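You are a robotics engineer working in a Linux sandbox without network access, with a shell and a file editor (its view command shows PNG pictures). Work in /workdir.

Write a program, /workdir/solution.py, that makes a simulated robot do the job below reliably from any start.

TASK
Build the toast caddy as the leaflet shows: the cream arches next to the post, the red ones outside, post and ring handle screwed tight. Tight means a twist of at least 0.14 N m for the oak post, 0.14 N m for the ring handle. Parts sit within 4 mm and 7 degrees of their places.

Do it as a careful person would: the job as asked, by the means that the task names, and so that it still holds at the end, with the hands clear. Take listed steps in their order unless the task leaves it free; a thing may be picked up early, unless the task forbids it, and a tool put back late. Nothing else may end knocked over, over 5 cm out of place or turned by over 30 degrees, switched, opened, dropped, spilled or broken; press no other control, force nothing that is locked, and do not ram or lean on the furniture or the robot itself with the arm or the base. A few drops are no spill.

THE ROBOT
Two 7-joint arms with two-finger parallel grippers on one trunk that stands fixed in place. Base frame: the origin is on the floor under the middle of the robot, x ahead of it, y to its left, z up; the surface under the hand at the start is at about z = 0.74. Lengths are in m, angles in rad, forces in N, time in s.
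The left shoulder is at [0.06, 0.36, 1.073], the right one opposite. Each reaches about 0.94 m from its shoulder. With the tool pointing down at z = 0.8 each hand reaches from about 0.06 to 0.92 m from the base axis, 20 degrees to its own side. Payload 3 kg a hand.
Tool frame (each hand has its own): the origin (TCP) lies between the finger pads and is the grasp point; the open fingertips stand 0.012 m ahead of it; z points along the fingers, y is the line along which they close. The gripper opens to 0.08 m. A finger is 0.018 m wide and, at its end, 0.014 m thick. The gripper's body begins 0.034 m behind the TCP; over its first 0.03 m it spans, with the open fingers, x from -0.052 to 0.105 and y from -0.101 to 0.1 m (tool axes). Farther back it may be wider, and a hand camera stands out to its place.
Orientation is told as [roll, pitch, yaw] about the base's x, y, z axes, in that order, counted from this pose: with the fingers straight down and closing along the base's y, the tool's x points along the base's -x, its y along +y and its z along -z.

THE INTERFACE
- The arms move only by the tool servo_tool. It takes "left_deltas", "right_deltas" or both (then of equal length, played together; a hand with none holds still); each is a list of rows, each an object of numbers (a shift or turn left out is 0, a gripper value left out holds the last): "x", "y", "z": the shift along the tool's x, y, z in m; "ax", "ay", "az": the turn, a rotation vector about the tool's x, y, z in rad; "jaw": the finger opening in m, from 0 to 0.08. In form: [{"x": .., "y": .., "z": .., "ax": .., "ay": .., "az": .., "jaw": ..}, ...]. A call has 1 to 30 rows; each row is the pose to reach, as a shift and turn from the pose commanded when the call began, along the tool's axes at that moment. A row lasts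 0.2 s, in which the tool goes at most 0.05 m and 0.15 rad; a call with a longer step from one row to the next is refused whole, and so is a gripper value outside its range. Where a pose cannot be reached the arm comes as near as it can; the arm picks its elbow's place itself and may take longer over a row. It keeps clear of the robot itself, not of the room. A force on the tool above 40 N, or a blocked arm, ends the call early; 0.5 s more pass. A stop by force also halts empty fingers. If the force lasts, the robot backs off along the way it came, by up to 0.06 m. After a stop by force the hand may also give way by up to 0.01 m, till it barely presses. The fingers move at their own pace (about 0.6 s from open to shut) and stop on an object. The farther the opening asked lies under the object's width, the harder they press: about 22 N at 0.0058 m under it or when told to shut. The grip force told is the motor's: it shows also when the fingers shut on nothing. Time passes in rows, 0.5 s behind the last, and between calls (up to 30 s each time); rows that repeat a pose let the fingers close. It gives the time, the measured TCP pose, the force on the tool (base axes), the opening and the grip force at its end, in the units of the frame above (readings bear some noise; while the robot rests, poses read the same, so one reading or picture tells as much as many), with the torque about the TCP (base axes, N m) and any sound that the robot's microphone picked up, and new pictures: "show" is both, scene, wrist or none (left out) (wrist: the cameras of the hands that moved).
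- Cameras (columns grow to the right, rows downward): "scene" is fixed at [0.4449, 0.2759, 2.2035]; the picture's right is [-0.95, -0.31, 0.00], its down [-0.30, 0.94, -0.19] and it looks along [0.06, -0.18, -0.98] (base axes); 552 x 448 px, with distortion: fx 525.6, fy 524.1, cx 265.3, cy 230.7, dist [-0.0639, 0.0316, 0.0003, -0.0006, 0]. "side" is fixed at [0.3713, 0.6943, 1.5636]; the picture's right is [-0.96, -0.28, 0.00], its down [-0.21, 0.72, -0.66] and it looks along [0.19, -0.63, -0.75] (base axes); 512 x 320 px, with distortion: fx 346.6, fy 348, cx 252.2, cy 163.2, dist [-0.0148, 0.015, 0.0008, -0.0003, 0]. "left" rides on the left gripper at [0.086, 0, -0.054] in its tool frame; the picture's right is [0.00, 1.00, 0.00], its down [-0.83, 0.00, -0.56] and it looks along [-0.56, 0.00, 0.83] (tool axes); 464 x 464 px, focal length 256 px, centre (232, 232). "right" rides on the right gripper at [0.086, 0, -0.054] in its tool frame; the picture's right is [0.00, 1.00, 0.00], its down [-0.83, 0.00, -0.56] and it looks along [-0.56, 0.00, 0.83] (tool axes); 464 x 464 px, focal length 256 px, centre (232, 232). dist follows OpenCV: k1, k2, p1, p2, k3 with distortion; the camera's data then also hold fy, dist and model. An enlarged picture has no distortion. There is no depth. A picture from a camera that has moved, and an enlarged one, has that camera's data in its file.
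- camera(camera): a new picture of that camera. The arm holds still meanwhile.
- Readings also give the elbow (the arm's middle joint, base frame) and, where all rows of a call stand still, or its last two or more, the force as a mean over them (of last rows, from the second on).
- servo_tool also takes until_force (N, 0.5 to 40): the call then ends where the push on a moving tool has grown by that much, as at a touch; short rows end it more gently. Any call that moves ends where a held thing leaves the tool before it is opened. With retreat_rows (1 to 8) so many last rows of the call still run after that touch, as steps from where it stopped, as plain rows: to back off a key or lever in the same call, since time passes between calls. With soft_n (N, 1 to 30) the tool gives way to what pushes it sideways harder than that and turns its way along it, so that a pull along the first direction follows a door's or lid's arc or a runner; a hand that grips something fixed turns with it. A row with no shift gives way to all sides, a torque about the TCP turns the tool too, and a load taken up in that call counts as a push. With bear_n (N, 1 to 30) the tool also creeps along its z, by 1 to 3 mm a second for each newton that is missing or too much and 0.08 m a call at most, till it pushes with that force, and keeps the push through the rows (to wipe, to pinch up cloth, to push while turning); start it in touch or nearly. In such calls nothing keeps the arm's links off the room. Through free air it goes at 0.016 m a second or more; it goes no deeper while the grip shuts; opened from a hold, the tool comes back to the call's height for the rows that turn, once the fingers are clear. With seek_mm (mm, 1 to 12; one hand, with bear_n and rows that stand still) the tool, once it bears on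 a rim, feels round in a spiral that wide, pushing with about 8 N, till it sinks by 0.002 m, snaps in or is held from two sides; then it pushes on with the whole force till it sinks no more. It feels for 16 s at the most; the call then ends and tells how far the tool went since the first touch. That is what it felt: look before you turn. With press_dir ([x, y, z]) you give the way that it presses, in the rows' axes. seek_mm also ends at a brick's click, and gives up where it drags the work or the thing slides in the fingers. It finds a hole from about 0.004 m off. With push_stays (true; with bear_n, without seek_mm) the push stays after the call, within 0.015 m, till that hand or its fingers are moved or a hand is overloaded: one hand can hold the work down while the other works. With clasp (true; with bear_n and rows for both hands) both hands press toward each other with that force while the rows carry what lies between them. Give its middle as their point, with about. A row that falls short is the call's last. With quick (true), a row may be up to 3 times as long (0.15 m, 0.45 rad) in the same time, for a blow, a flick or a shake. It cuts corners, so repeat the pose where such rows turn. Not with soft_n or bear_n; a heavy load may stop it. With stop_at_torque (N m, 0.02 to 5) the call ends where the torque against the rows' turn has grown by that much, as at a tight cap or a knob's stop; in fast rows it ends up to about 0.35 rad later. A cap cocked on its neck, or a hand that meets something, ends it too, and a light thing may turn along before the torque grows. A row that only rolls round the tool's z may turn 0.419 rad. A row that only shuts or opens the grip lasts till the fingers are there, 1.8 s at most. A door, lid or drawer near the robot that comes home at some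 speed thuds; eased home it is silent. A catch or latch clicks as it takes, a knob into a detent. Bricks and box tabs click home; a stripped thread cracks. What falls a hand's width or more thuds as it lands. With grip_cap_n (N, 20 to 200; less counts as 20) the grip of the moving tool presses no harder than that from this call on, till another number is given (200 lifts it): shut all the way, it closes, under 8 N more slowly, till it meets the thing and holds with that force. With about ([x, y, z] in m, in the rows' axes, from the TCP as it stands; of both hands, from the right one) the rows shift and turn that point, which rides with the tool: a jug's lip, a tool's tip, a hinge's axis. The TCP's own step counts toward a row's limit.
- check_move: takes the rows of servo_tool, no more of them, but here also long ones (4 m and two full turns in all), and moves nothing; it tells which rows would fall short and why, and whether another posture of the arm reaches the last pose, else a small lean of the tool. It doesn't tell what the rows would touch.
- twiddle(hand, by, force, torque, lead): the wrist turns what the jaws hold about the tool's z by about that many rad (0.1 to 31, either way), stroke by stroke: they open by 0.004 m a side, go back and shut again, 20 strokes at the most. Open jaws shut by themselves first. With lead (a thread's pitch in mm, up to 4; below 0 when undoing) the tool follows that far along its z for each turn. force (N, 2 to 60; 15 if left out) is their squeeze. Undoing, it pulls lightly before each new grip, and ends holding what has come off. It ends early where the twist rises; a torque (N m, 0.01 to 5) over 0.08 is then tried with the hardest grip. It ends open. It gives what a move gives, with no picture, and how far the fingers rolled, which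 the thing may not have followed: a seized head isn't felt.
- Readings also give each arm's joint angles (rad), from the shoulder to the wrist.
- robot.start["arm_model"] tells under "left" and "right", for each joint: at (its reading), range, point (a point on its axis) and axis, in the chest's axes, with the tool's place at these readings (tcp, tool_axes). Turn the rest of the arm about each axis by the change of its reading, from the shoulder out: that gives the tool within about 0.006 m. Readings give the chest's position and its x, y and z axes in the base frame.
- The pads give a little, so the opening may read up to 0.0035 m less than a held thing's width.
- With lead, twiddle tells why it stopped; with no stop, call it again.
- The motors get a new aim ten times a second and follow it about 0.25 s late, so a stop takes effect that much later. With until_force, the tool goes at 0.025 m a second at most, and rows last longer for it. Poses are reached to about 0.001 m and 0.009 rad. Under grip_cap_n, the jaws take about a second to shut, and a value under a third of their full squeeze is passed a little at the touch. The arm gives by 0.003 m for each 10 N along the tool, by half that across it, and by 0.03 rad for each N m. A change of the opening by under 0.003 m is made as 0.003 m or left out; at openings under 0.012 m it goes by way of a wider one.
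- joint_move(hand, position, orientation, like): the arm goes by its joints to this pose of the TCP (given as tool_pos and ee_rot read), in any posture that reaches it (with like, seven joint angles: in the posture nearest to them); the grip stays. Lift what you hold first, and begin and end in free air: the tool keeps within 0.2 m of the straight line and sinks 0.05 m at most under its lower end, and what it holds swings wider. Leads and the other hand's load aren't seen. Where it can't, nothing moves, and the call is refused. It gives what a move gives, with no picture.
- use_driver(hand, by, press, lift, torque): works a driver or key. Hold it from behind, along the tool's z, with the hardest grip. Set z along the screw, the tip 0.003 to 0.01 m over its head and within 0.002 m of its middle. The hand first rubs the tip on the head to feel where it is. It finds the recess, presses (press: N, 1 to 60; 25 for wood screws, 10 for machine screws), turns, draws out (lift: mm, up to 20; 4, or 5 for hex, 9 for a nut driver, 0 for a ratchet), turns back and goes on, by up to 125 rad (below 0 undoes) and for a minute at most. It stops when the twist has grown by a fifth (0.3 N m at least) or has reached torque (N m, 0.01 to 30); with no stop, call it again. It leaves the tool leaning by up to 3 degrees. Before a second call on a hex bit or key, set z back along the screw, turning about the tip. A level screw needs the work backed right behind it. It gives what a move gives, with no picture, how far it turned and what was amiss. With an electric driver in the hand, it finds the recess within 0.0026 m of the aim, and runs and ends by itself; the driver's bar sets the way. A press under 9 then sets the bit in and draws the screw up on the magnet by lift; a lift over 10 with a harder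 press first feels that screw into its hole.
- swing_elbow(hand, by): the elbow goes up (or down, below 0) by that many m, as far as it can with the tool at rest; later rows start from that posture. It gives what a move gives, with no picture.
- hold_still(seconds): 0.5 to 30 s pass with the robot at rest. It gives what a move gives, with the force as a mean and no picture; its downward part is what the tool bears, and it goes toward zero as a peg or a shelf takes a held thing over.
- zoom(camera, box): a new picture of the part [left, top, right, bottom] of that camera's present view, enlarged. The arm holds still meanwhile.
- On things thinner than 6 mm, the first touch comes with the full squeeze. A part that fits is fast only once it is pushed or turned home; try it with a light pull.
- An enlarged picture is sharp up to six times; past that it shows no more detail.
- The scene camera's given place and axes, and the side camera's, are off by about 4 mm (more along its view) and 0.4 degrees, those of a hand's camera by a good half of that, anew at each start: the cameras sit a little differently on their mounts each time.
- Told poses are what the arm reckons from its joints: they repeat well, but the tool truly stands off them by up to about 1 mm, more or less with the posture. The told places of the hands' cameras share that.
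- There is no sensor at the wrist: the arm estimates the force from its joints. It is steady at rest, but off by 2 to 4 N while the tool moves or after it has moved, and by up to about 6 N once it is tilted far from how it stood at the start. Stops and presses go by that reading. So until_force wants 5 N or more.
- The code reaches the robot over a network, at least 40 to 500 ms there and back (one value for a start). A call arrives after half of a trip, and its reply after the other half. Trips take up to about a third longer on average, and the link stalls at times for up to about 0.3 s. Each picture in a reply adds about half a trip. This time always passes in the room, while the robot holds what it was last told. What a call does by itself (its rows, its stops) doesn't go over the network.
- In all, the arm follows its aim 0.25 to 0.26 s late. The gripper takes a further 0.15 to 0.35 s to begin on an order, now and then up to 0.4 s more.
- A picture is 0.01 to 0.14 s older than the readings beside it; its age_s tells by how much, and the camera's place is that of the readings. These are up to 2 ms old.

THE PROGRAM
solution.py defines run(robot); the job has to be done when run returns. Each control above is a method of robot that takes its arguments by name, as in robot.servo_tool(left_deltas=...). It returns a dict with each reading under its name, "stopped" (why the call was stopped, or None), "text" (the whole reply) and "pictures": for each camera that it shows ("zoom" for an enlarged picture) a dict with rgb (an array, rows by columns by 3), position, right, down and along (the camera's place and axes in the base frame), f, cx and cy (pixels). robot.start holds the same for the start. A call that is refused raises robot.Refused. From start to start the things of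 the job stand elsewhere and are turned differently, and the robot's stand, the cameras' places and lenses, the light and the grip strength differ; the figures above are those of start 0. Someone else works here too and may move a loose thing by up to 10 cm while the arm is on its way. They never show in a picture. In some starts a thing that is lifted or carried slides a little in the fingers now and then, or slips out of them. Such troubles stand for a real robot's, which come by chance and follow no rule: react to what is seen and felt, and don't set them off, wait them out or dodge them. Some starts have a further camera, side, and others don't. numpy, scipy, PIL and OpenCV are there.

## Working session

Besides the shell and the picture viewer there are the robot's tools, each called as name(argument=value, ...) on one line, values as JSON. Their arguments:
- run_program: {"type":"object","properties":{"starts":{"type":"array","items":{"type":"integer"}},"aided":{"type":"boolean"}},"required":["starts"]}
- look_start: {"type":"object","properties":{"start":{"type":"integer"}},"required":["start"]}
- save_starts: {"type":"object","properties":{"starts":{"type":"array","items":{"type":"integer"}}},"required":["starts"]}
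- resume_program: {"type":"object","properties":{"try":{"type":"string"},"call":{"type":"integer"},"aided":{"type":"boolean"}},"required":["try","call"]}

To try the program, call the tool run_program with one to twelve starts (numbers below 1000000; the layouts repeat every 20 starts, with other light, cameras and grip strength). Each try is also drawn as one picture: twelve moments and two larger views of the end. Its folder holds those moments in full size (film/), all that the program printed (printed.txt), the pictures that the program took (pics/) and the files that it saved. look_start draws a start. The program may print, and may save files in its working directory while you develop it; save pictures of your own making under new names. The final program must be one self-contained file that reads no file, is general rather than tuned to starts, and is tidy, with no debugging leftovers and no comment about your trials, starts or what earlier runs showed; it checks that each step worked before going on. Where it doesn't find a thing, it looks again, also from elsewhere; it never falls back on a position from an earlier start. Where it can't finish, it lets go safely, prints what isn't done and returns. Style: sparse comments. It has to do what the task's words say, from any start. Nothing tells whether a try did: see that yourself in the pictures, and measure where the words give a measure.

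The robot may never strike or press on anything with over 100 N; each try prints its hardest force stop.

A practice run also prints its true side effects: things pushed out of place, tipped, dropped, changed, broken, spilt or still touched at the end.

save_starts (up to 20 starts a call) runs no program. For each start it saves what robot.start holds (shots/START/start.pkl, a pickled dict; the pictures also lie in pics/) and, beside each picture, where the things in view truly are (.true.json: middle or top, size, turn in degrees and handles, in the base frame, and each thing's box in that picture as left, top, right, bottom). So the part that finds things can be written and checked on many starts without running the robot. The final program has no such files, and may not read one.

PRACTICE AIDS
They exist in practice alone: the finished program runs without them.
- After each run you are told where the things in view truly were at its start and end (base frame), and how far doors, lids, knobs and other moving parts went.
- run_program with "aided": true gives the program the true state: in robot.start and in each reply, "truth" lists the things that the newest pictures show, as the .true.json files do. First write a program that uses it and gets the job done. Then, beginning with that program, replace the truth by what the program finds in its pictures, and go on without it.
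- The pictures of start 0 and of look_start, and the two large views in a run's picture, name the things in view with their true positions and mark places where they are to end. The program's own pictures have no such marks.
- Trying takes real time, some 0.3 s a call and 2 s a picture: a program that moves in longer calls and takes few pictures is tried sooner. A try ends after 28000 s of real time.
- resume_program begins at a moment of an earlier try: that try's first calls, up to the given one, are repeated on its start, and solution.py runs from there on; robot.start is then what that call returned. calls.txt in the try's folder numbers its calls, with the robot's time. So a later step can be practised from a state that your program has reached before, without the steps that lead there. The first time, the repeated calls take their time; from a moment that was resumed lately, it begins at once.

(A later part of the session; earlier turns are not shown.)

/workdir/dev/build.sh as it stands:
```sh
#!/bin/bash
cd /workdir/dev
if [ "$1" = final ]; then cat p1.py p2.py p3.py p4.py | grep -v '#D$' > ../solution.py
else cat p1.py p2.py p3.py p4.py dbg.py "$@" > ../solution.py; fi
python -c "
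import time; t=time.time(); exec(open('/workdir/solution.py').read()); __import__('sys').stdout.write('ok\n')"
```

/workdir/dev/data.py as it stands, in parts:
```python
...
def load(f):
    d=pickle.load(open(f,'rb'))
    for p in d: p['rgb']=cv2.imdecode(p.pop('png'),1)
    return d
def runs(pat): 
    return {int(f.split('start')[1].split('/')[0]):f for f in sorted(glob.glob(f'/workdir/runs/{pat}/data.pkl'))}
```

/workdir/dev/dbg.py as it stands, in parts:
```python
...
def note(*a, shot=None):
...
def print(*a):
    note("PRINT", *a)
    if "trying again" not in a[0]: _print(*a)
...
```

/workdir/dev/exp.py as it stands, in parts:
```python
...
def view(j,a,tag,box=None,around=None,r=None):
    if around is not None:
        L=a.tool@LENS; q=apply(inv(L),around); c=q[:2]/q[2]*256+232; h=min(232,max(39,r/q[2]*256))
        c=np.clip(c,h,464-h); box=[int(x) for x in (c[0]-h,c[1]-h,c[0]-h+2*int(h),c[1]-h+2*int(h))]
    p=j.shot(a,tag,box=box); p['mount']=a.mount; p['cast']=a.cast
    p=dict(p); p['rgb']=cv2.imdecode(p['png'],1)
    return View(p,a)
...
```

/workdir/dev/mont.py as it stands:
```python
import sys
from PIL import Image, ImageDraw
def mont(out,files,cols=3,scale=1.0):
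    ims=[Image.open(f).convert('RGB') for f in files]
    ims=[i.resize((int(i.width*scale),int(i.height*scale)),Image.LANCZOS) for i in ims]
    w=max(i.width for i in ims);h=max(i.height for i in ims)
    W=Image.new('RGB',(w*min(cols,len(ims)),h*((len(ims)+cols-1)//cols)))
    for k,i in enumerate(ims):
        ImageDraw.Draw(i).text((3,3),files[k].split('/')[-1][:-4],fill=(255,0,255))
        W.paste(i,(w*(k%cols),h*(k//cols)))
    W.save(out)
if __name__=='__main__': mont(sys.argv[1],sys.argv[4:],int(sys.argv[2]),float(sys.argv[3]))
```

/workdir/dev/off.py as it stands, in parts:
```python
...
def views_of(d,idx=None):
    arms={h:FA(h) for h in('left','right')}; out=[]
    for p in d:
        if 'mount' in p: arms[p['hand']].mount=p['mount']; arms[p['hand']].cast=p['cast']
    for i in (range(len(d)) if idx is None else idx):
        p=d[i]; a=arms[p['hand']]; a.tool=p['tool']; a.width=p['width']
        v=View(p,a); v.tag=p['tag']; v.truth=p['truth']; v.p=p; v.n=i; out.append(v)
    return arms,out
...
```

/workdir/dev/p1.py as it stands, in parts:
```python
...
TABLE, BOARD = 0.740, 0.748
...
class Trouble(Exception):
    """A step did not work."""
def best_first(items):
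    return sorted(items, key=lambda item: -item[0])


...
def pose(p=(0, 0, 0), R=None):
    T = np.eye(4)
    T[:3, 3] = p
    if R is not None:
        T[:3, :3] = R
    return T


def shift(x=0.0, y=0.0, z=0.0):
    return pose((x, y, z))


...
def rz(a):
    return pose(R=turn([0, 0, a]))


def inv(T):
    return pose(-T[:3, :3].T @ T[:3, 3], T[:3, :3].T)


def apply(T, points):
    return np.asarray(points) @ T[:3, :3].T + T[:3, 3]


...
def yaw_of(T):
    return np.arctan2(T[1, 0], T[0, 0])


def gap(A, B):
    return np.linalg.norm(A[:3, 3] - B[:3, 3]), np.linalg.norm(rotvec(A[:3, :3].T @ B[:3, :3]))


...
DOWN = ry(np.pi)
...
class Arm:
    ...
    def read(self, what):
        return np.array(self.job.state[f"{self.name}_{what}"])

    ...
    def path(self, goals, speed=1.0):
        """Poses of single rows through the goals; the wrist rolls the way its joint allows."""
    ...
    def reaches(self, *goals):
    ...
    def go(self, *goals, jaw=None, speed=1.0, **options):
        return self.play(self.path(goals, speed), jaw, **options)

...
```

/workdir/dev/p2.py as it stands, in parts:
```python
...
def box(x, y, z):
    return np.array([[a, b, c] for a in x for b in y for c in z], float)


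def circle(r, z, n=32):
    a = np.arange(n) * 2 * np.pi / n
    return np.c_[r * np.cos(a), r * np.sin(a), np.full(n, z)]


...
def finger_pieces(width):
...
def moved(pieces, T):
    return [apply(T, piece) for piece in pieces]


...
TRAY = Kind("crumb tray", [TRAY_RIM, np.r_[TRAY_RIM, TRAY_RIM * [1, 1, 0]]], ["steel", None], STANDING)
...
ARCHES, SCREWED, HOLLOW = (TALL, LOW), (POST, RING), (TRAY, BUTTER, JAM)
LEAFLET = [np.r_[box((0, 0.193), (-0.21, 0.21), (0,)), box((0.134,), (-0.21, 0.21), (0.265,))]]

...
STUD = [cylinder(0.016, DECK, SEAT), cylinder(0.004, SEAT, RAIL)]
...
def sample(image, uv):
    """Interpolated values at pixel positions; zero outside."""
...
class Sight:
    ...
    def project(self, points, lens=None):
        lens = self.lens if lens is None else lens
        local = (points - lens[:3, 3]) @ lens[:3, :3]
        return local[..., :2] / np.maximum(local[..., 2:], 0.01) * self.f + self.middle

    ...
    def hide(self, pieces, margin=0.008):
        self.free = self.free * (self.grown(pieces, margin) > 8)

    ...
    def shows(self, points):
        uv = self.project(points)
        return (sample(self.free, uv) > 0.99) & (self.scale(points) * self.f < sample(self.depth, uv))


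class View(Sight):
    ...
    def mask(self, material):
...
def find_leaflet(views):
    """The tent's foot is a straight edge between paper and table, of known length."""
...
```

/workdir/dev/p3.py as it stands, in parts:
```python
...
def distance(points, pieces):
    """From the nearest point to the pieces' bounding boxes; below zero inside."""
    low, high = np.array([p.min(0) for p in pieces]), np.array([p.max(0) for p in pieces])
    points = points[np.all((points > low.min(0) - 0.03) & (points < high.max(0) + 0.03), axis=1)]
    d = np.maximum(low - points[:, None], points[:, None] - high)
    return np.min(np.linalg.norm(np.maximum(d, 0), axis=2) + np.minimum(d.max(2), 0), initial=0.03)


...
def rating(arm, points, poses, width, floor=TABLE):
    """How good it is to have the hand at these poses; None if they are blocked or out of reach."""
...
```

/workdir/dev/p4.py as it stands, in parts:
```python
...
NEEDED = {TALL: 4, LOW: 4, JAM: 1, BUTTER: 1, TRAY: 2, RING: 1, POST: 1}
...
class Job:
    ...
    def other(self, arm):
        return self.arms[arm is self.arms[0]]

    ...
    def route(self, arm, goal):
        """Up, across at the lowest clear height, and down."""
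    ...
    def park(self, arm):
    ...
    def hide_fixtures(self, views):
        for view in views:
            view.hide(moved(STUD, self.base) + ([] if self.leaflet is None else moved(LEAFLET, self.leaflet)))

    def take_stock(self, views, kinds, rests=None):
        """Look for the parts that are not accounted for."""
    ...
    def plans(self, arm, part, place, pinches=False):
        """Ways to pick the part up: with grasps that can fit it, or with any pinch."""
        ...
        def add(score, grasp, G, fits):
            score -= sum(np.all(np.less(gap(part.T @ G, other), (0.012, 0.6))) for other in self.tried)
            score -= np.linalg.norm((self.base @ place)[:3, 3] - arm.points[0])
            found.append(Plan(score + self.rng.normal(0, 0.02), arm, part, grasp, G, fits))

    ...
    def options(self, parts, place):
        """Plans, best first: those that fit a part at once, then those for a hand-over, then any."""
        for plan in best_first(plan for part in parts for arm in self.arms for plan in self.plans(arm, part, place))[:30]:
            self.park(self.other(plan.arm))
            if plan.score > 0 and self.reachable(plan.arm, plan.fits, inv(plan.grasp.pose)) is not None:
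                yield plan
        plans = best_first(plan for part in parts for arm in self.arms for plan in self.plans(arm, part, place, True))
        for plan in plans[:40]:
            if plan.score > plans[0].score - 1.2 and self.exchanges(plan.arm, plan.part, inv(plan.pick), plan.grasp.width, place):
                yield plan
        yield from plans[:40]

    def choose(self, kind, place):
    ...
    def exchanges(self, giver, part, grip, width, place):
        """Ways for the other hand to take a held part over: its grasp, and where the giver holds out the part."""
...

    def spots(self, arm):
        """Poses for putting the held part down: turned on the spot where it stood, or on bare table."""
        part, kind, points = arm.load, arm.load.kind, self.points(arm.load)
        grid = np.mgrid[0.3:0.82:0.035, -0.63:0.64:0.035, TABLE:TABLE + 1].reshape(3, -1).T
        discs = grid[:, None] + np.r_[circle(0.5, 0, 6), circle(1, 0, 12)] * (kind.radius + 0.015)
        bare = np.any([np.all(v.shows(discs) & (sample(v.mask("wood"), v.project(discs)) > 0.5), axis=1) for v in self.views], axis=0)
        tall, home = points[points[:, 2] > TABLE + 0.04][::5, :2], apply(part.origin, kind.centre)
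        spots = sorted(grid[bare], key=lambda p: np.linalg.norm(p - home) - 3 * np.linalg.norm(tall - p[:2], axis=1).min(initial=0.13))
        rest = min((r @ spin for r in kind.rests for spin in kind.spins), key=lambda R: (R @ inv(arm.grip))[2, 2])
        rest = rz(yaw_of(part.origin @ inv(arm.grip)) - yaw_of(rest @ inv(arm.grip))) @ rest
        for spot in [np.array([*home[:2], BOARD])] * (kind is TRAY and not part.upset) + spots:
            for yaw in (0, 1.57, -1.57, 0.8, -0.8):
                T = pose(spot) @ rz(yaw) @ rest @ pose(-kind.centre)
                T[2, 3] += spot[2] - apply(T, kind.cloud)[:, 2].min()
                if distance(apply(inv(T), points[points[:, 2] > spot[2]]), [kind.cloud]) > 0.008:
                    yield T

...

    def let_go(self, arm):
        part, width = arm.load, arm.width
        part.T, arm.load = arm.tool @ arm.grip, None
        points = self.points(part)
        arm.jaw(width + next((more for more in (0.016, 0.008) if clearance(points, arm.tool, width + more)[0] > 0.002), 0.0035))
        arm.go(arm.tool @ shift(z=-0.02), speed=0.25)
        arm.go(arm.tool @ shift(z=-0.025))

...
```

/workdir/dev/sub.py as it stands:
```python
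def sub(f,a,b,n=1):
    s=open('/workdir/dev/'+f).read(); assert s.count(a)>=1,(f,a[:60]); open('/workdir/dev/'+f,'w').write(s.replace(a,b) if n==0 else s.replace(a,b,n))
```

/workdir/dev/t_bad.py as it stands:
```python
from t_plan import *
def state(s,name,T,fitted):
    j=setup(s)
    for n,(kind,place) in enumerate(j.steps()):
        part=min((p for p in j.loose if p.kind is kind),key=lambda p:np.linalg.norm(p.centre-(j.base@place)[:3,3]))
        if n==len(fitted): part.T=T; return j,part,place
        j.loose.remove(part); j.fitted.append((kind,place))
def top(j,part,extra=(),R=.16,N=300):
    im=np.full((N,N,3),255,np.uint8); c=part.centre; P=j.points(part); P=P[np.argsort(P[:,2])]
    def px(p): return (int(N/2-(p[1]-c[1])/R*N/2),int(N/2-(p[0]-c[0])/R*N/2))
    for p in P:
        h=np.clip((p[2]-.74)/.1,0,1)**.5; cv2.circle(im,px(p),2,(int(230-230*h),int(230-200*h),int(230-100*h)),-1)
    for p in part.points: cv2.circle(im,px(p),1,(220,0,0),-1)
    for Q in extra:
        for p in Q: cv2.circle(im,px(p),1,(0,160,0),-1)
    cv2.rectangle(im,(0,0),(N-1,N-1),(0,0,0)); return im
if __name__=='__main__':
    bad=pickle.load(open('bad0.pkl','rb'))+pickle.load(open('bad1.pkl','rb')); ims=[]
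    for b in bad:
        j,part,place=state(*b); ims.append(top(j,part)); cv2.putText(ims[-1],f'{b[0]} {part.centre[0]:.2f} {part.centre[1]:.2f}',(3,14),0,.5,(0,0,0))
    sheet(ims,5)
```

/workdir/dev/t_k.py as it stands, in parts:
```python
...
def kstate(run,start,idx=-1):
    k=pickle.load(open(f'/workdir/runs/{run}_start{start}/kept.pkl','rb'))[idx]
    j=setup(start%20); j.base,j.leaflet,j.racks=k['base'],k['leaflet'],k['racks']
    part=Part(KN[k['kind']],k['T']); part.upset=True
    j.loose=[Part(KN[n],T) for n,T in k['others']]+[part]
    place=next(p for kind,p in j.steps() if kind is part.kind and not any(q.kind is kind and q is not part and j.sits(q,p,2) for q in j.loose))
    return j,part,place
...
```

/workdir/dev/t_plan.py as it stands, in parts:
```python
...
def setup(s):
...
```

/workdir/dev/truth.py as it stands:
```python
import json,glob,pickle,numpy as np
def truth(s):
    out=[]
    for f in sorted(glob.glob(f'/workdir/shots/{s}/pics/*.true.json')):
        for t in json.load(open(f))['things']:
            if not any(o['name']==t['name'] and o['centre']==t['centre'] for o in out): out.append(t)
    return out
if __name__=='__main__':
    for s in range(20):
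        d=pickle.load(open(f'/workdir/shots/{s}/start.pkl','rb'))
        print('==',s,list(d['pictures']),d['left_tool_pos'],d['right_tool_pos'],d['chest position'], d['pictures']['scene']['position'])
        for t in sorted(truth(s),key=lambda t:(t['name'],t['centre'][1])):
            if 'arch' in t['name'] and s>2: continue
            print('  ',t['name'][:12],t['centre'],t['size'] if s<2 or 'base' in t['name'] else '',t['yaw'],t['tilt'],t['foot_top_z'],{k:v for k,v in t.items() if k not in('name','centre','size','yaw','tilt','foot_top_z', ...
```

```bash
cd /workdir/dev; sed -n 1,11p /workdir/runs/022_start58/log.txt | cut -c1-230; sed -n 1,11p /workdir/runs/019_start58/log.txt | cut -c1-230; cat > t_l2.py <<'E'
from off import *
import pickle
from truth import truth
for run in ('022','019'):
    k=pickle.load(open(f'/workdir/runs/{run}_start58/kept.pkl','rb'))[0] if os.path.exists(f'/workdir/runs/{run}_start58/kept.pkl') else None
    if k: print(run,k['leaflet'])
print([t for t in truth(18) if 'leaf' in t['name']])
d=load('022_start58') if 0 else None
E
python t_l2.py; cat data.py t_leaf.py; python mont.py m.png 4 0.7 /workdir/runs/022_start58/o138_71.jpg /workdir/runs/022_start58/o146_7*.jpg /workdir/runs/022_start58/o150_77.jpg
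```

```text
0 t30 calibrated 4 [0.2 -0.1 1.3 6.7 -0.2 -1.6] [0.03 0.01] 1.7
1 t48 calibrated 4 [1.5 -0.1 -3.2 2.3 -2.4 -1.0] [-0.06 -0.04] 1.3
2 t48 stock cream arch (0.82 [510 -330 798] 1.0) (0.78 [505 -296 798] 1.0) (0.77 [520 272 797] 1.0) (0.69 [895 171 787] 1.0)
3 t48 stock red arch (0.77 [516 -365 787] 1.0) (0.72 [519 306 785] 1.0) (0.71 [499 -261 787] 1.0) (0.64 [519 236 786] 1.0)
4 t48 stock jam pot (0.95 [690 -352 770] 1.0)
5 t48 stock butter pot (0.65 [739 340 765] 1.0)
6 t48 stock crumb tray (0.98 [724 193 755] 1.0) (0.97 [611 -262 756] 1.0)
7 t48 stock ring handle (0.92 [525 -510 751] -0.2)
8 t48 stock oak post (0.29 [632 350 811] 1.0)
9 t48 chose left oak post [632 350 811] 4.1 16 0.025 [0 0 102] [0.03 -0.01 -1.00]
10 t48   vantage 197 0.9 0.9
0 t31 calibrated 4 [0.3 -0.3 1.5 6.4 -0.7 -1.6] [0.03 0.01] 1.6
1 t49 calibrated 4 [1.6 -0.1 -3.1 2.4 -2.4 -0.8] [-0.06 -0.04] 1.3
2 t49 stock cream arch (0.84 [510 -331 798] 1.0) (0.76 [505 -296 798] 1.0) (0.75 [520 272 797] 1.0) (0.65 [520 202 797] 1.0)
3 t49 stock red arch (0.75 [515 -365 786] 1.0) (0.74 [499 -262 787] 1.0) (0.71 [519 306 785] 1.0) (0.68 [519 237 786] 1.0)
4 t49 stock jam pot (0.91 [690 -352 769] 1.0)
5 t49 stock butter pot (0.64 [738 340 766] 1.0)
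6 t49 stock crumb tray (0.97 [724 193 755] 1.0) (0.95 [611 -262 756] 1.0)
7 t49 stock ring handle (0.91 [525 -510 751] -0.2)
8 t49 stock oak post (0.29 [632 350 811] 1.0)
9 t49 chose left oak post [632 350 811] 4.1 16 0.025 [0 0 102] [0.04 -0.01 -1.00]
10 t49   vantage 197 0.91 0.91
022 [[ 1.   -0.1   0.    0.86]
 [ 0.1   1.    0.   -0.05]
 [ 0.    0.    1.    0.74]
 [ 0.    0.    0.    1.  ]]
019 [[ 1.   -0.1   0.    0.86]
 [ 0.1   1.    0.   -0.05]
 [ 0.    0.    1.    0.74]
 [ 0.    0.    0.    1.  ]]
[]
import pickle,glob,cv2,numpy as np
def load(f):
    d=pickle.load(open(f,'rb'))
    for p in d: p['rgb']=cv2.imdecode(p.pop('png'),1)
    return d
def runs(pat): 
    return {int(f.split('start')[1].split('/')[0]):f for f in sorted(glob.glob(f'/workdir/runs/{pat}/data.pkl'))}
from off import *
for s,f in runs('013*').items():
    d=load(f); arms,vs=views_of(d,range(6)); L=find_leaflet(vs); print(s,None if L is None else (L[:3,3],np.degrees(yaw_of(L))))
```

View /workdir/dev/m.png

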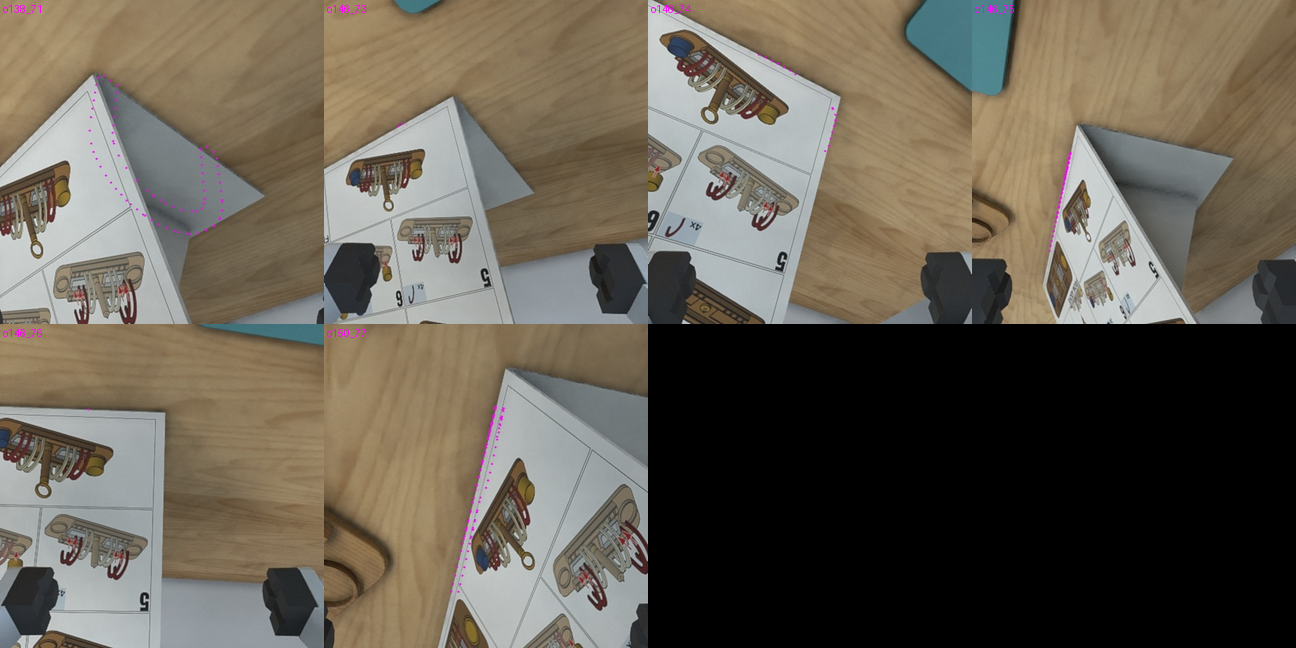

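```bash
cd /workdir/dev; sed -n 300,368p p2.py; cat > t_l2.py <<'E'
from off import *
import pickle
for s,f in list(runs('022*').items())+list(runs('018*').items()):
    d=pickle.load(open(f,'rb'))
    t=next((t for p in d for t in p['truth'] or [] if 'leaf' in t['name']),None)
    kf=f.replace('data','kept')
    if t is None or not os.path.exists(kf): print(s,'-'); continue
    L=pickle.load(open(kf,'rb'))[0]['leaflet']
    c=np.array(t['centre']); T=pose([*c[:2],TABLE])@rz(np.radians(t['yaw']))@rz(np.pi/2)@shift(-.0965)
    D=inv(T)@L; print(s,D[:2,3]*1e3,round(np.degrees(yaw_of(D)),1),t['size'],T[:2,3])
E
python t_l2.py
```

```text
    for material in set(materials) - {""}:
        own, mask = materials == material, view.mask(material)
        inner, outer = (sum(sample(mask, uv[own] + s * d * normals[own, None]) for d in (1.5, 3)) / 2 for s in (-1, 1))
        response[own] *= (0.1 + 0.9 * inner) * (1 - (0.4 if material == "wood" else 0.85) * outer)
    found, strength = strongest(response * sample(view.free, uv), offsets, reach)
    return Match(view, points, normals, uv[:, len(offsets) // 2], found, np.clip(strength / 0.4, 0, 1) ** 2)


def match_base(view, T, reach):
    world = apply(T, BASE_POINTS)
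    uv = view.project(world)
    keep = view.shows(world)
    if keep.sum() < 10:
        return None
    inward = BASE_INWARD[keep] @ T[:3, :3].T
    normals = unit(view.project(world[keep] + 1e-3 * np.cross(inward, UP)) - uv[keep]) @ [[0, -1], [1, 0]]
    normals *= np.sign((normals * (view.project(world[keep] + 1e-3 * inward) - uv[keep])).sum(1))[:, None]
    uv, offsets, reach = probe(view, world[keep], normals, reach)
    response = np.maximum(slope(view.rgb.mean(2), uv, normals), 0) * sample(view.free, uv)
    response *= sample(view.mask("wood"), uv + 2.5 * normals[:, None])
    found, strength = strongest(response, offsets, reach)
    return Match(view, BASE_POINTS[keep], normals, uv[:, len(offsets) // 2], found, np.clip(strength / 25, 0, 1))


def nudged(T, centre, step):
    return T @ pose(centre + step[:3], turn(step[3:])) @ pose(-centre)


def refine(matcher, views, T, guess, centre, spread, reaches):
    """Fit a pose to edges; spread is how far each freedom (own axes) may be from the guess. Gives the share that fits."""
    D = pose(-centre) @ inv(guess) @ T @ pose(centre)
    x, spread, share = np.r_[D[:3, 3], rotvec(D[:3, :3])], np.array(spread), 0.0
    for reach in reaches:
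        matches = [m for m in (matcher(v, nudged(guess, centre, x), reach) for v in views) if m]
        if not matches:
            return T, 0.0
        pixel = np.concatenate([m.view.scale(apply(T, m.points)) for m in matches])
        noise = np.maximum(0.5 * pixel, max(reach / 5, 2e-4))
        weight = np.concatenate([m.weight * min(1, 40 / len(m.weight)) for m in matches])

        def misses(x):
            trial = nudged(guess, centre, x)
            return np.concatenate([m.misses(trial) for m in matches])

        r = misses(x)
        J = np.array([(misses(x + 1e-5 * e) - r) / 1e-5 for e in np.eye(6)]).T
        step = np.zeros(6)
        for k in range(6):
            w = weight / noise ** 2 / (1 + ((r + J @ step) / (noise * max(1.5, 5 - k))) ** 2) ** 2
            step = -np.linalg.solve((J.T * w) @ J + np.diag(spread ** -2.0), (J.T * w) @ r + x / spread ** 2)
        x = x + step
        strong = np.concatenate([m.weight for m in matches]) > 0.3
        share = np.sum(strong & (np.abs(r + J @ step) < np.maximum(1.2 * pixel, 7e-4))) / max(len(r), 25)
    return nudged(guess, centre, x), share


def fit_base(views, T, spread=(0.005, 0.005, 0.001, 0.002, 0.002, 0.03), reaches=(0.004, 0.002, 0.0012, 0.001)):
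    return refine(match_base, views, T, T, np.zeros(3), spread, reaches)


def fit_thing(views, kind, T, spread, reaches=(0.006, 0.004, 0.002, 0.0012), guess=None, centre=None):
    return refine(lambda view, T, reach: match_thing(view, kind, T, reach), views, T, T if guess is None else guess,
                  kind.centre if centre is None else centre, spread, reaches)


def find_base(views):
    """Correlate the base's edges with the pictures, laid flat at the height of each."""
    cell = 0.002
    xs, ys = np.arange(0.15, 1.0, cell), np.arange(-0.55, 0.55, cell)
40 [ 8.19 -5.53] 0.0 [0.42, 0.193, 0.265] [0.85 0.05]
41 [ 5.48 -9.5 ] 0.4 [0.42, 0.193, 0.265] [ 0.8  -0.06]
44 [ 4.66 -5.25] 0.3 [0.42, 0.193, 0.265] [0.84 0.  ]
46 [6.11 6.23] 0.3 [0.42, 0.193, 0.265] [0.78 0.07]
49 [ 2.8  -3.45] -0.1 [0.42, 0.193, 0.265] [ 0.89 -0.01]
51 [-0.32  3.41] -0.6 [0.42, 0.193, 0.265] [ 0.9  -0.14]
52 [ 5.83 -0.14] -0.1 [0.42, 0.193, 0.265] [0.85 0.06]
54 [-1.59  1.81] -0.4 [0.42, 0.193, 0.265] [ 0.74 -0.08]
55 [3.24 2.11] -0.2 [0.42, 0.193, 0.265] [0.8  0.15]
57 [4.14 3.63] -0.1 [0.42, 0.193, 0.265] [ 0.88 -0.  ]
58 [ 5.44 -7.58] -0.5 [0.42, 0.193, 0.265] [ 0.85 -0.04]
59 [ 0.92 -2.47] -0.2 [0.42, 0.193, 0.265] [ 0.83 -0.14]
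23 [ 3.92 -2.31] 0.1 [0.42, 0.193, 0.265] [0.68 0.03]
25 [ 3.77 -9.62] -0.0 [0.42, 0.193, 0.265] [ 0.8  -0.03]
27 [ 4.96 -7.28] -0.0 [0.42, 0.193, 0.265] [0.69 0.14]
28 [ 2.74 -0.61] 0.2 [0.42, 0.193, 0.265] [ 0.71 -0.09]
30 [ 0.76 -1.4 ] 0.1 [0.42, 0.193, 0.265] [0.89 0.1 ]
34 [3.15 3.12] -0.6 [0.42, 0.193, 0.265] [ 0.74 -0.08]
35 [4.34 0.33] -0.6 [0.42, 0.193, 0.265] [0.8  0.15]
37 [3.09 5.6 ] -0.0 [0.42, 0.193, 0.265] [ 0.88 -0.  ]
```

```bash
cd /workdir/dev; cp -r /workdir/dev/p[1-4].py bak18/ 2>/dev/null; mkdir -p bak22; cp p[1-4].py bak22/; cat t_stock.py; python - <<'E'
from sub import sub
sub('p2.py','LEAFLET = [np.r_[box((0, 0.193), (-0.21, 0.21), (0,)), box((0.134,), (-0.21, 0.21), (0.265,))]]',
 'LEAFLET = [np.r_[box((-0.004, 0.19), (-0.21, 0.21), (0,)), box((0.13,), (-0.21, 0.21), (0.265,))]]')
sub('p4.py','''            view.hide(moved(STUD, self.base) + ([] if self.leaflet is None else moved(LEAFLET, self.leaflet)))
''','''            view.hide(moved(STUD, self.base))
            view.hide([] if self.leaflet is None else moved(LEAFLET, self.leaflet), 0.04)
''')
E
```

```text
from t_plan import *
import multiprocessing as mp
def one(a):
    s,f=a; j=setup(s%20); tr=j.loose; d=load(f); arms,vs=views_of(d,range(6)); t0=time.time()
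    j.leaflet=find_leaflet(vs); j.loose=[]; j.take_stock(vs,NEEDED,1); out=[]
    for k,n in NEEDED.items():
        got=[p for p in j.loose if p.kind is k]
        e=[min([np.linalg.norm(g.centre-p.centre)*1e3 for g in got]+[999]) for p in tr if p.kind is k]
        out.append(k.name[:3]+':'+','.join(f'{x:.0f}' for x in e))
        if k is TRAY: out.append('tilt'+','.join(f'{np.degrees(np.arccos(g.T[2,2])):.0f}' for g in got))
    return f'{s} '+' '.join(out)+f' {time.time()-t0:.0f}s'
if __name__=='__main__':
    R_={}
    for p in sys.argv[1:]: R_.update(runs(p))
    for r in mp.Pool(2).imap(one,R_.items()): print(r,flush=True)
```

```bash
cd /workdir/dev; cat > t_stock.py <<'E'
from t_plan import *
import off, multiprocessing as mp
def one(a):
    s,f=a; j=setup(s%20); tr=j.loose; d=load(f); arms,vs=views_of(d,range(6)); t0=time.time()
    real=find; M={}
    def spy(views,kind,rests,count):
        r=real(views,kind,rests,count+1); M[kind]=(r[count-1][0] if len(r)>=count else 0,r[count][0] if len(r)>count else 0); return r[:count]
    off.find=spy
    j.leaflet=find_leaflet(vs); j.loose=[]; j.take_stock(vs,NEEDED,1); out=[]
    for k,n in NEEDED.items():
        got=[p for p in j.loose if p.kind is k]
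        e=[min([np.linalg.norm(g.centre-p.centre)*1e3 for g in got]+[999]) for p in tr if p.kind is k]
        out.append(k.name[:3]+f':{max(e):.0f}({M[k][0]*100:.0f}/{M[k][1]*100:.0f})')
    return f'{f.split("/")[3]} '+' '.join(out)
if __name__=='__main__':
    R_=[x for p in sys.argv[1:] for x in runs(p).items()]
    for r in mp.Pool(2).imap(one,R_): print(r,flush=True)
E
time OMP_NUM_THREADS=1 python t_stock.py '022*' '019*' '018*'
```

```text
022_start40 cre:5(74/23) red:4(63/19) jam:4(93/32) but:3(70/35) cru:2(94/44) rin:4(62/16) oak:3(41/7)
022_start41 cre:2(66/15) red:2(68/17) jam:1(94/19) but:2(55/21) cru:2(97/33) rin:1(79/21) oak:3(29/8)
022_start44 cre:4(66/15) red:3(61/13) jam:2(92/61) but:3(66/21) cru:2(87/36) rin:2(91/8) oak:2(42/7)
022_start46 cre:3(75/15) red:3(64/16) jam:4(66/24) but:4(87/26) cru:4(87/38) rin:2(68/9) oak:5(27/5)
022_start49 cre:3(66/26) red:2(51/15) jam:2(94/28) but:2(70/14) cru:2(97/49) rin:3(63/14) oak:3(42/6)
022_start51 cre:3(65/30) red:3(67/16) jam:3(94/24) but:6(60/19) cru:3(76/34) rin:2(77/8) oak:2(37/8)
022_start52 cre:3(65/27) red:3(72/14) jam:1(92/30) but:2(91/25) cru:2(95/34) rin:1(69/11) oak:2(36/10)
022_start54 cre:3(68/48) red:5(62/50) jam:3(86/19) but:3(57/18) cru:4(94/19) rin:4(91/11) oak:2(22/8)
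022_start55 cre:4(66/20) red:3(63/31) jam:3(91/21) but:4(73/30) cru:3(88/35) rin:1(65/13) oak:3(28/8)
022_start57 cre:3(65/15) red:2(49/15) jam:2(93/45) but:2(76/17) cru:4(94/39) rin:2(68/19) oak:2(38/10)
022_start58 cre:3(66/23) red:2(66/20) jam:2(94/28) but:5(65/21) cru:2(94/48) rin:2(92/8) oak:2(29/7)
022_start59 cre:2(70/27) red:3(61/14) jam:2(92/26) but:2(93/21) cru:3(95/39) rin:3(88/16) oak:1(33/10)
019_start40 cre:5(73/23) red:4(66/16) jam:4(95/21) but:3(73/40) cru:3(93/34) rin:4(59/11) oak:3(41/9)
019_start42 cre:4(73/15) red:3(59/13) jam:3(91/24) but:6(91/31) cru:2(94/32) rin:3(54/14) oak:2(40/8)
019_start43 cre:5(72/15) red:4(67/50) jam:4(86/20) but:2(85/19) cru:4(93/32) rin:3(84/11) oak:2(25/10)
019_start45 cre:4(72/25) red:3(71/12) jam:1(93/29) but:3(54/19) cru:1(96/44) rin:2(64/14) oak:2(35/8)
019_start47 cre:3(67/38) red:9(60/30) jam:1(91/17) but:4(55/19) cru:2(90/28) rin:3(70/16) oak:1(28/7)
019_start48 cre:6(71/34) red:4(65/17) jam:4(89/19) but:4(96/26) cru:2(93/34) rin:3(89/13) oak:3(24/8)
019_start50 cre:4(59/24) red:3(51/11) jam:4(84/28) but:1(72/31) cru:2(95/46) rin:2(37/11) oak:3(31/8)
019_start51 cre:2(65/26) red:3(72/11) jam:2(97/21) but:4(61/17) cru:3(83/37) rin:2(76/12) oak:2(31/7)
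019_start52 cre:4(65/32) red:3(70/15) jam:2(95/22) but:2(93/17) cru:2(92/31) rin:1(67/14) oak:3(41/8)
019_start53 cre:4(59/17) red:3(68/14) jam:3(88/19) but:2(95/17) cru:3(87/34) rin:1(89/8) oak:2(26/10)
019_start56 cre:2(66/28) red:5(72/26) jam:1(98/21) but:2(95/21) cru:2(95/33) rin:2(88/6) oak:3(34/9)
019_start58 cre:3(65/17) red:2(69/17) jam:2(93/22) but:4(64/19) cru:1(95/48) rin:2(91/8) oak:2(29/7)
018_start23 cre:3(67/27) red:3(58/32) jam:3(86/23) but:3(84/17) cru:4(79/33) rin:4(79/16) oak:2(22/9)
018_start25 cre:1(70/16) red:2(68/13) jam:1(91/25) but:1(66/15) cru:2(94/37) rin:4(64/11) oak:1(29/9)
018_start27 cre:4(64/20) red:3(59/47) jam:2(89/17) but:1(61/18) cru:2(86/34) rin:3(72/17) oak:1(26/8)
018_start28 cre:3(66/52) red:3(65/16) jam:1(94/20) but:2(95/26) cru:3(96/33) rin:7(86/38) oak:1(20/8)
018_start30 cre:2(66/27) red:4(57/10) jam:2(88/29) but:2(73/18) cru:3(91/36) rin:3(64/14) oak:3(38/9)
018_start34 cre:2(66/43) red:5(49/39) jam:3(86/14) but:6(54/16) cru:3(94/34) rin:2(82/13) oak:3(17/6)
018_start35 cre:3(67/14) red:3(68/26) jam:3(94/19) but:2(89/22) cru:2(88/41) rin:3(78/12) oak:1(31/11)
018_start37 cre:3(65/14) red:2(61/15) jam:2(92/27) but:1(84/17) cru:3(92/38) rin:3(68/17) oak:3(39/8)
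real	2m56.197s
user	5m36.299s
sys	0m5.009s
```

```bash
cd /workdir/dev; python - <<'E'
from sub import sub
s=open('p4.py').read()
a=s.index('    def spots(self, arm):'); b=s.index('    def let_go(self, arm):')
new='''    def spots(self, arm, rest, near):
        """Poses for putting the held part down that way up: on bare table, a tray also turned where it stood."""
        part, kind, points = arm.load, arm.load.kind, self.points(arm.load)
        grid = np.mgrid[0.3:0.82:0.035, -0.63:0.64:0.035, TABLE:TABLE + 1].reshape(3, -1).T
        discs = grid[:, None] + np.r_[circle(0.5, 0, 6), circle(1, 0, 12)] * (kind.radius + 0.015)
        bare = np.any([np.all(v.shows(discs) & (sample(v.mask("wood"), v.project(discs)) > 0.5), axis=1) for v in self.views], axis=0)
        tall = points[points[:, 2] > TABLE + 0.04][::5, :2]
        spots = sorted(grid[bare], key=lambda p: np.linalg.norm(p - near) - 3 * np.linalg.norm(tall - p[:2], axis=1).min(initial=0.13))
        rest = rz(yaw_of(part.origin @ inv(arm.grip)) - yaw_of(rest @ inv(arm.grip))) @ rest
        body = np.r_[kind.cloud, apply(inv(arm.grip), np.concatenate(finger_pieces(arm.width)))]
        for spot in [np.array([*near[:2], BOARD])] * (kind is TRAY and not part.upset) + spots:
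            for yaw in (0, 1.57, -1.57, 0.8, -0.8):
                T = pose(spot) @ rz(yaw) @ rest @ pose(-kind.centre)
                T[2, 3] += spot[2] - apply(T, body)[:, 2].min()
                if distance(apply(inv(T), points[points[:, 2] > spot[2]]), [kind.cloud]) > 0.008:
                    yield T

    def landings(self, arm, place):
        """Tool poses for putting down; first those after which a direct grasp, or the other hand, can go on to the place."""
        part, points = arm.load, self.points(arm.load)
        rest = min((r @ spin for r in part.kind.rests for spin in part.kind.spins), key=lambda R: (R @ inv(arm.grip))[2, 2])
        home, upright = apply(part.origin, part.kind.centre), rest[2, 2] > 0.9

        def clear(rest, near):
            for part.T in islice(self.spots(arm, rest, near), 200):
                goal = part.T @ inv(arm.grip)
                if rating(arm, points, [goal, shift(z=0.04) @ goal], arm.width + 0.008) is not None:
                    yield goal

        for goal in clear(rest, home if upright else np.array([0.6, 0, TABLE])) if place is not None else ():
            if (any(plan.score > 1.8 for hand in self.arms for plan in self.plans(hand, part, place)) if upright
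                    else self.plans(self.other(arm), part, place, True)):
                yield goal
        yield from clear(rest, home)
        yield from clear(DOWN @ arm.grip, home)

    def put_down(self, arm, place=None):
        part = arm.load
        self.park(self.other(arm))
        goal = next((T for T in self.landings(arm, place) if arm.reaches(*self.route(arm, T))), None)
        if goal is None:
            raise Trouble(f"no room to put the {part.kind.name} down")
        note("put down", part.centre * 1e3, np.degrees(gap(part.T, part.origin)[1]))  #D
        arm.go(*self.route(arm, shift(z=0.025) @ goal))
        arm.go(shift(z=-0.011) @ goal, speed=0.04, until_force=6)
        self.let_go(arm)
        part.known = part.upset = True

'''
open('p4.py','w').write(s[:a]+new+s[b:])
sub('p4.py','''            score -= np.linalg.norm((self.base @ place)[:3, 3] - arm.points[0])
''','''            score -= np.linalg.norm((self.base @ place)[:3, 3] - (self.other(arm) if pinches else arm).points[0])
''')
sub('p4.py','''        for plan in plans[:40]:
            if plan.score''','''        for plan in plans[:80]:
            if plan.score''')
sub('p4.py','''        yield from plans[:40]
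''','''        yield from sorted(plans[:40], key=lambda plan: self.rng.normal(-plan.score, 0.25))
''')
E
cat > t_pd.py <<'E'
from t_k import *
def views(run,s,j):
    d=load(f'/workdir/runs/{run}_start{s}/data.pkl'); j.views=views_of(d,range(6))[1]
j,part,place=kstate('022',44,-1); views('022',44,j)
arm=j.arms[1]
p=best_first(p for p in j.plans(arm,part,place,True) if p.grasp.width==0.074)[0]
def hold(j,p):
    a=p.arm; a.load,a.grasp,a.grip=p.part,p.grasp,inv(p.pick); p.part.origin=p.part.T; j.state=dict(j.state); j.state[a.name+'_gripper_width']=p.grasp.width
hold(j,p); t0=time.time()
g=next(j.landings(arm,place)); print(g[:3,3],g[:3,2],part.centre,time.time()-t0)
K_=pickle.load(open('/workdir/runs/022_start57/kept.pkl','rb')); i=next(i for i,k in enumerate(K_) if k['kind']=='butter pot')
j,part,place=kstate('022',57,i); views('022',57,j)
for n in range(3):
    t0=time.time(); p=next(j.options([part],place)); ex=j.exchanges(p.arm,part,inv(p.pick),p.grasp.width,place)
    print(p.arm.name,round(p.score,2),len(p.fits),len(ex),(part.T@p.pick)[:3,2],round(time.time()-t0))
    if p.fits or ex: break
    hold(j,p); t0=time.time(); g=next(j.landings(p.arm,place)); print('  down',g[:3,3],g[:3,2],part.centre,part.T[2,2],round(time.time()-t0)); p.arm.load=None
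E
python t_pd.py
```

```text
[ 0.58 -0.14  0.75] [ 0.04 -0.28 -0.96] [ 0.58 -0.14  0.75] 0.3760645389556885
left 1.37 0 0 [-0. -0. -1.] 14
  down [ 0.62 -0.08  0.77] [-0.11 -0.01 -0.99] [ 0.61 -0.07  0.77] 2.220446049250313e-16 2
right 1.47 0 139 [ 0.  0. -1.] 7
```

```bash
cd /workdir/dev; python - <<'E'
from sub import sub
sub('p4.py','''            for part.T in islice(self.spots(arm, rest, near), 200):
                goal = part.T @ inv(arm.grip)
''','''            for T in islice(self.spots(arm, rest, near), 200):
                part.T, goal = T, T @ inv(arm.grip)
''')
E
./build.sh final; python - <<'E'
import ast,re,collections
src=open('/workdir/solution.py').read(); tree=ast.parse(src)
names=collections.Counter(re.findall(r'[A-Za-z_]\w*',src))
for n in ast.walk(tree):
    if isinstance(n,(ast.FunctionDef,ast.ClassDef)) and names[n.name]<2: print('unused def',n.name)
    if isinstance(n,ast.Name) and isinstance(n.ctx,ast.Store) and names[n.id]<2: print('unused name',n.id)
    if isinstance(n,ast.Attribute) and isinstance(n.ctx,ast.Store) and names[n.attr]<2: print('unused attr',n.attr)
    if isinstance(n,(ast.Import,ast.ImportFrom)):
        for a in n.names:
            if names[(a.asname or a.name)]<2: print('unused import',a.name)
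for f in ast.walk(tree):
    if isinstance(f,ast.FunctionDef):
        st={n.id for n in ast.walk(f) if isinstance(n,ast.Name) and isinstance(n.ctx,ast.Store)}|{a.arg for a in f.args.args}
        ld={n.id for n in ast.walk(f) if isinstance(n,ast.Name) and isinstance(n.ctx,ast.Load)}
        u=st-ld-{'_','self'}
        if u: print(f.name,u)
L=src.split('\n'); print(len(L),'lines', collections.Counter(min(len(l)//10*10,150) for l in L if len(l)>120))
E
awk 'length>132 {print FILENAME": "FNR": "length}' ../solution.py | wc -l; python -m pyflakes ../solution.py 2>&1 | head -3; python -m black --version 2>&1 | head -1
```

```text
ok
unused def run
vantage {'score'}
1813 lines Counter({120: 26, 130: 18, 140: 3, 150: 1})
13
python3.13: No module named pyflakes
python3.13: No module named black
```

```bash
cd /workdir/dev; for f in p1 p2 p3 p4; do grep -v '#D$' $f.py | awk -v f=$f 'length>125 {print f": "$0}'; done
```

```text
p1:         hand = [(0, y, -0.07) for y in (-0.07, 0, 0.07)] + [(0, -0.03, -0.01), (0, 0.03, -0.01), (0.08, 0, -0.06), (0, 0, -0.07)]
p2: BUTTER, JAM = (Kind(name, [np.r_[circle(0.023, 0), circle(0.0251, 0.0009), cylinder(0.026, 0.003, 0.04)]], material, STANDING + [rx(np.pi / 2), rx(np.pi)],
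p2: BASE_PIECES = [box((-0.188, 0.188), (-0.068, 0.068), (0, DECK))] + [box((-0.12, 0.12), (s * 0.039, s * 0.0645), (DECK, RAIL)) for s in (1, -1)]
p2:                     line((sx * x - 0.001, sy * 0.052 + s * 0.0078), (sx * x + 0.001, sy * 0.052 + s * 0.0078), RAIL, 2, (0, s))
p2:     poses, score = climb(marks, poses[np.argsort(-marks(poses))[:30]], np.zeros(3), [0.006, 0.006, 0, 0, 0, 0.05], (2, 1, 0.5, 0.25), 60)
p2:         places = places[np.argsort(-marks(places))[:20]].repeat(100, 0) + rng.normal(0, size, (2000, 3)) * [0.005, 0.03, 0.03]
p2:         T = climb(marks, T[None], kind.centre, np.r_[0.08 * kind.radius * ~upright, 0.2 * upright], (1, 0.6, 0.4, 0.25), 200)[0][0]
p2:     """Poses of any tilt at which the thing shows, with their marks. Starts from the room that has its colours in all views."""
p2:     grid, away = np.mgrid[low[0]:high[0]:cell, low[1]:high[1]:cell, TABLE + 0.002:TABLE + 0.16:cell].transpose(1, 2, 3, 0), {}
p2:         return tuple(np.moveaxis(np.clip(np.round((points - grid[0, 0, 0]) / cell).astype(int), 0, np.array(taken.shape) - 1), -1, 0))
p2:         return score * flanks(views, poses, 0.003) * (poses[:, 2, 3] + 0.11 * poses[:, 2, 2] > TABLE + 0.005) if kind is POST else score
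p2:         score[alike & (np.linalg.norm(spread_over(poses, kind.centre[None])[:, 0] - apply(T, kind.centre), axis=1) < 0.012)] = 0
p3:             for grasp in grasps(on_arch(height, lean) + 0.002 * leaning(lean), -leaning(lean), Y, 0.005, 0.018, cost, cost + 0.25)]
p3:     sites = [(on_arch(height, a) - 0.007 * leaning(a), leaning(a)) for a in (-1.5, -1.1, -0.7, -0.35, 0, 0.35, 0.7, 1.1, 1.5)]
p3:                 tips = apply(grip_pose(point, along, closing), box((-0.009, 0.009), (-opening / 2 - 0.014, opening / 2 + 0.014), (0.012,)))
p3:                 yield Grasp(grip_pose(point - back * along, along, closing), width, opening, None), ease - 0.7 * abs(lean) - abs(closing @ up)
p3:          BUTTER: (0.008, 0.0055, 0.0012), JAM: (0.008, 0.0055, 0.0012), POST: (0.012, 0.006, 0.0008), RING: (0.012, 0.006, 0.0008)}
p3: CLOUDS = {"base": cloud(BASE_PIECES + POT_RINGS + STUD, 0.005), "rack": cloud(RACK, 0.004), "leaflet": cloud(LEAFLET, 0.012, 30000)}
p3:     return min(fingers, 0.005) * 150 + min(fingers, 0) * 300 + min(body, 0.016) * 70 + min(margin, 0.4) * 2 - 0.3 * poses[0][2, 2]
p4:         near = np.linalg.norm(D[:3, 3]) < ease * (0.005 if part.kind in SCREWED else 0.004 if part.kind in ARCHES else 0.0032)
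p4:             self.call("joint_move", hand=arm.name, position=arm.read("tool_pos").tolist(), orientation=arm.read("ee_rot").tolist(),
p4:             worth = sight.shows(part.points[::7]).mean() * min([0.6] + [np.linalg.norm(np.cross(ray, r)) for r in rays]) / 0.6
p4:             if plan.score > plans[0].score - 1.2 and self.exchanges(plan.arm, plan.part, inv(plan.pick), plan.grasp.width, place):
p4:             steps = list(takewhile(lambda s: min(clearance(points, pose((s + 0.005) * way) @ first, 0.003, part.floor)) > 0.002, steps))
p4:             rooms = [(min(distance(apply(inv(G @ shift(z=-back)), hand), hand_pieces(grasp.opening)) for back in (0, 0.02, 0.04)), G)
p4:                 found += [(score + 40 * room - grasp.cost, grasp, G, T) for room, G in rooms for score, T in self.meetings(giver, grip @ G)]
p4:         bare = np.any([np.all(v.shows(discs) & (sample(v.mask("wood"), v.project(discs)) > 0.5), axis=1) for v in self.views], axis=0)
p4:         spots = sorted(grid[bare], key=lambda p: np.linalg.norm(p - near) - 3 * np.linalg.norm(tall - p[:2], axis=1).min(initial=0.13))
p4:         arm.jaw(width + next((more for more in (0.016, 0.008) if clearance(points, arm.tool, width + more)[0] > 0.002), 0.0035))
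p4:             mark, T = max((mark, T), track(views, part.kind, part.T, 2.5 * spread, inv(arm.grip)[:3, 3]), key=lambda item: item[0])
p4:                 arm.play([aside @ over(h) for h in [entry + 0.002] * 2 + [*np.arange(entry, depth - 1e-4, -0.001)]], until_force=6)
p4:         reach = {s: min(np.linalg.norm((apply(self.base, [s * POT_X, 0, 0]) - arm.points[0])[:2]) for arm in self.arms) for s in (1, -1)}
```

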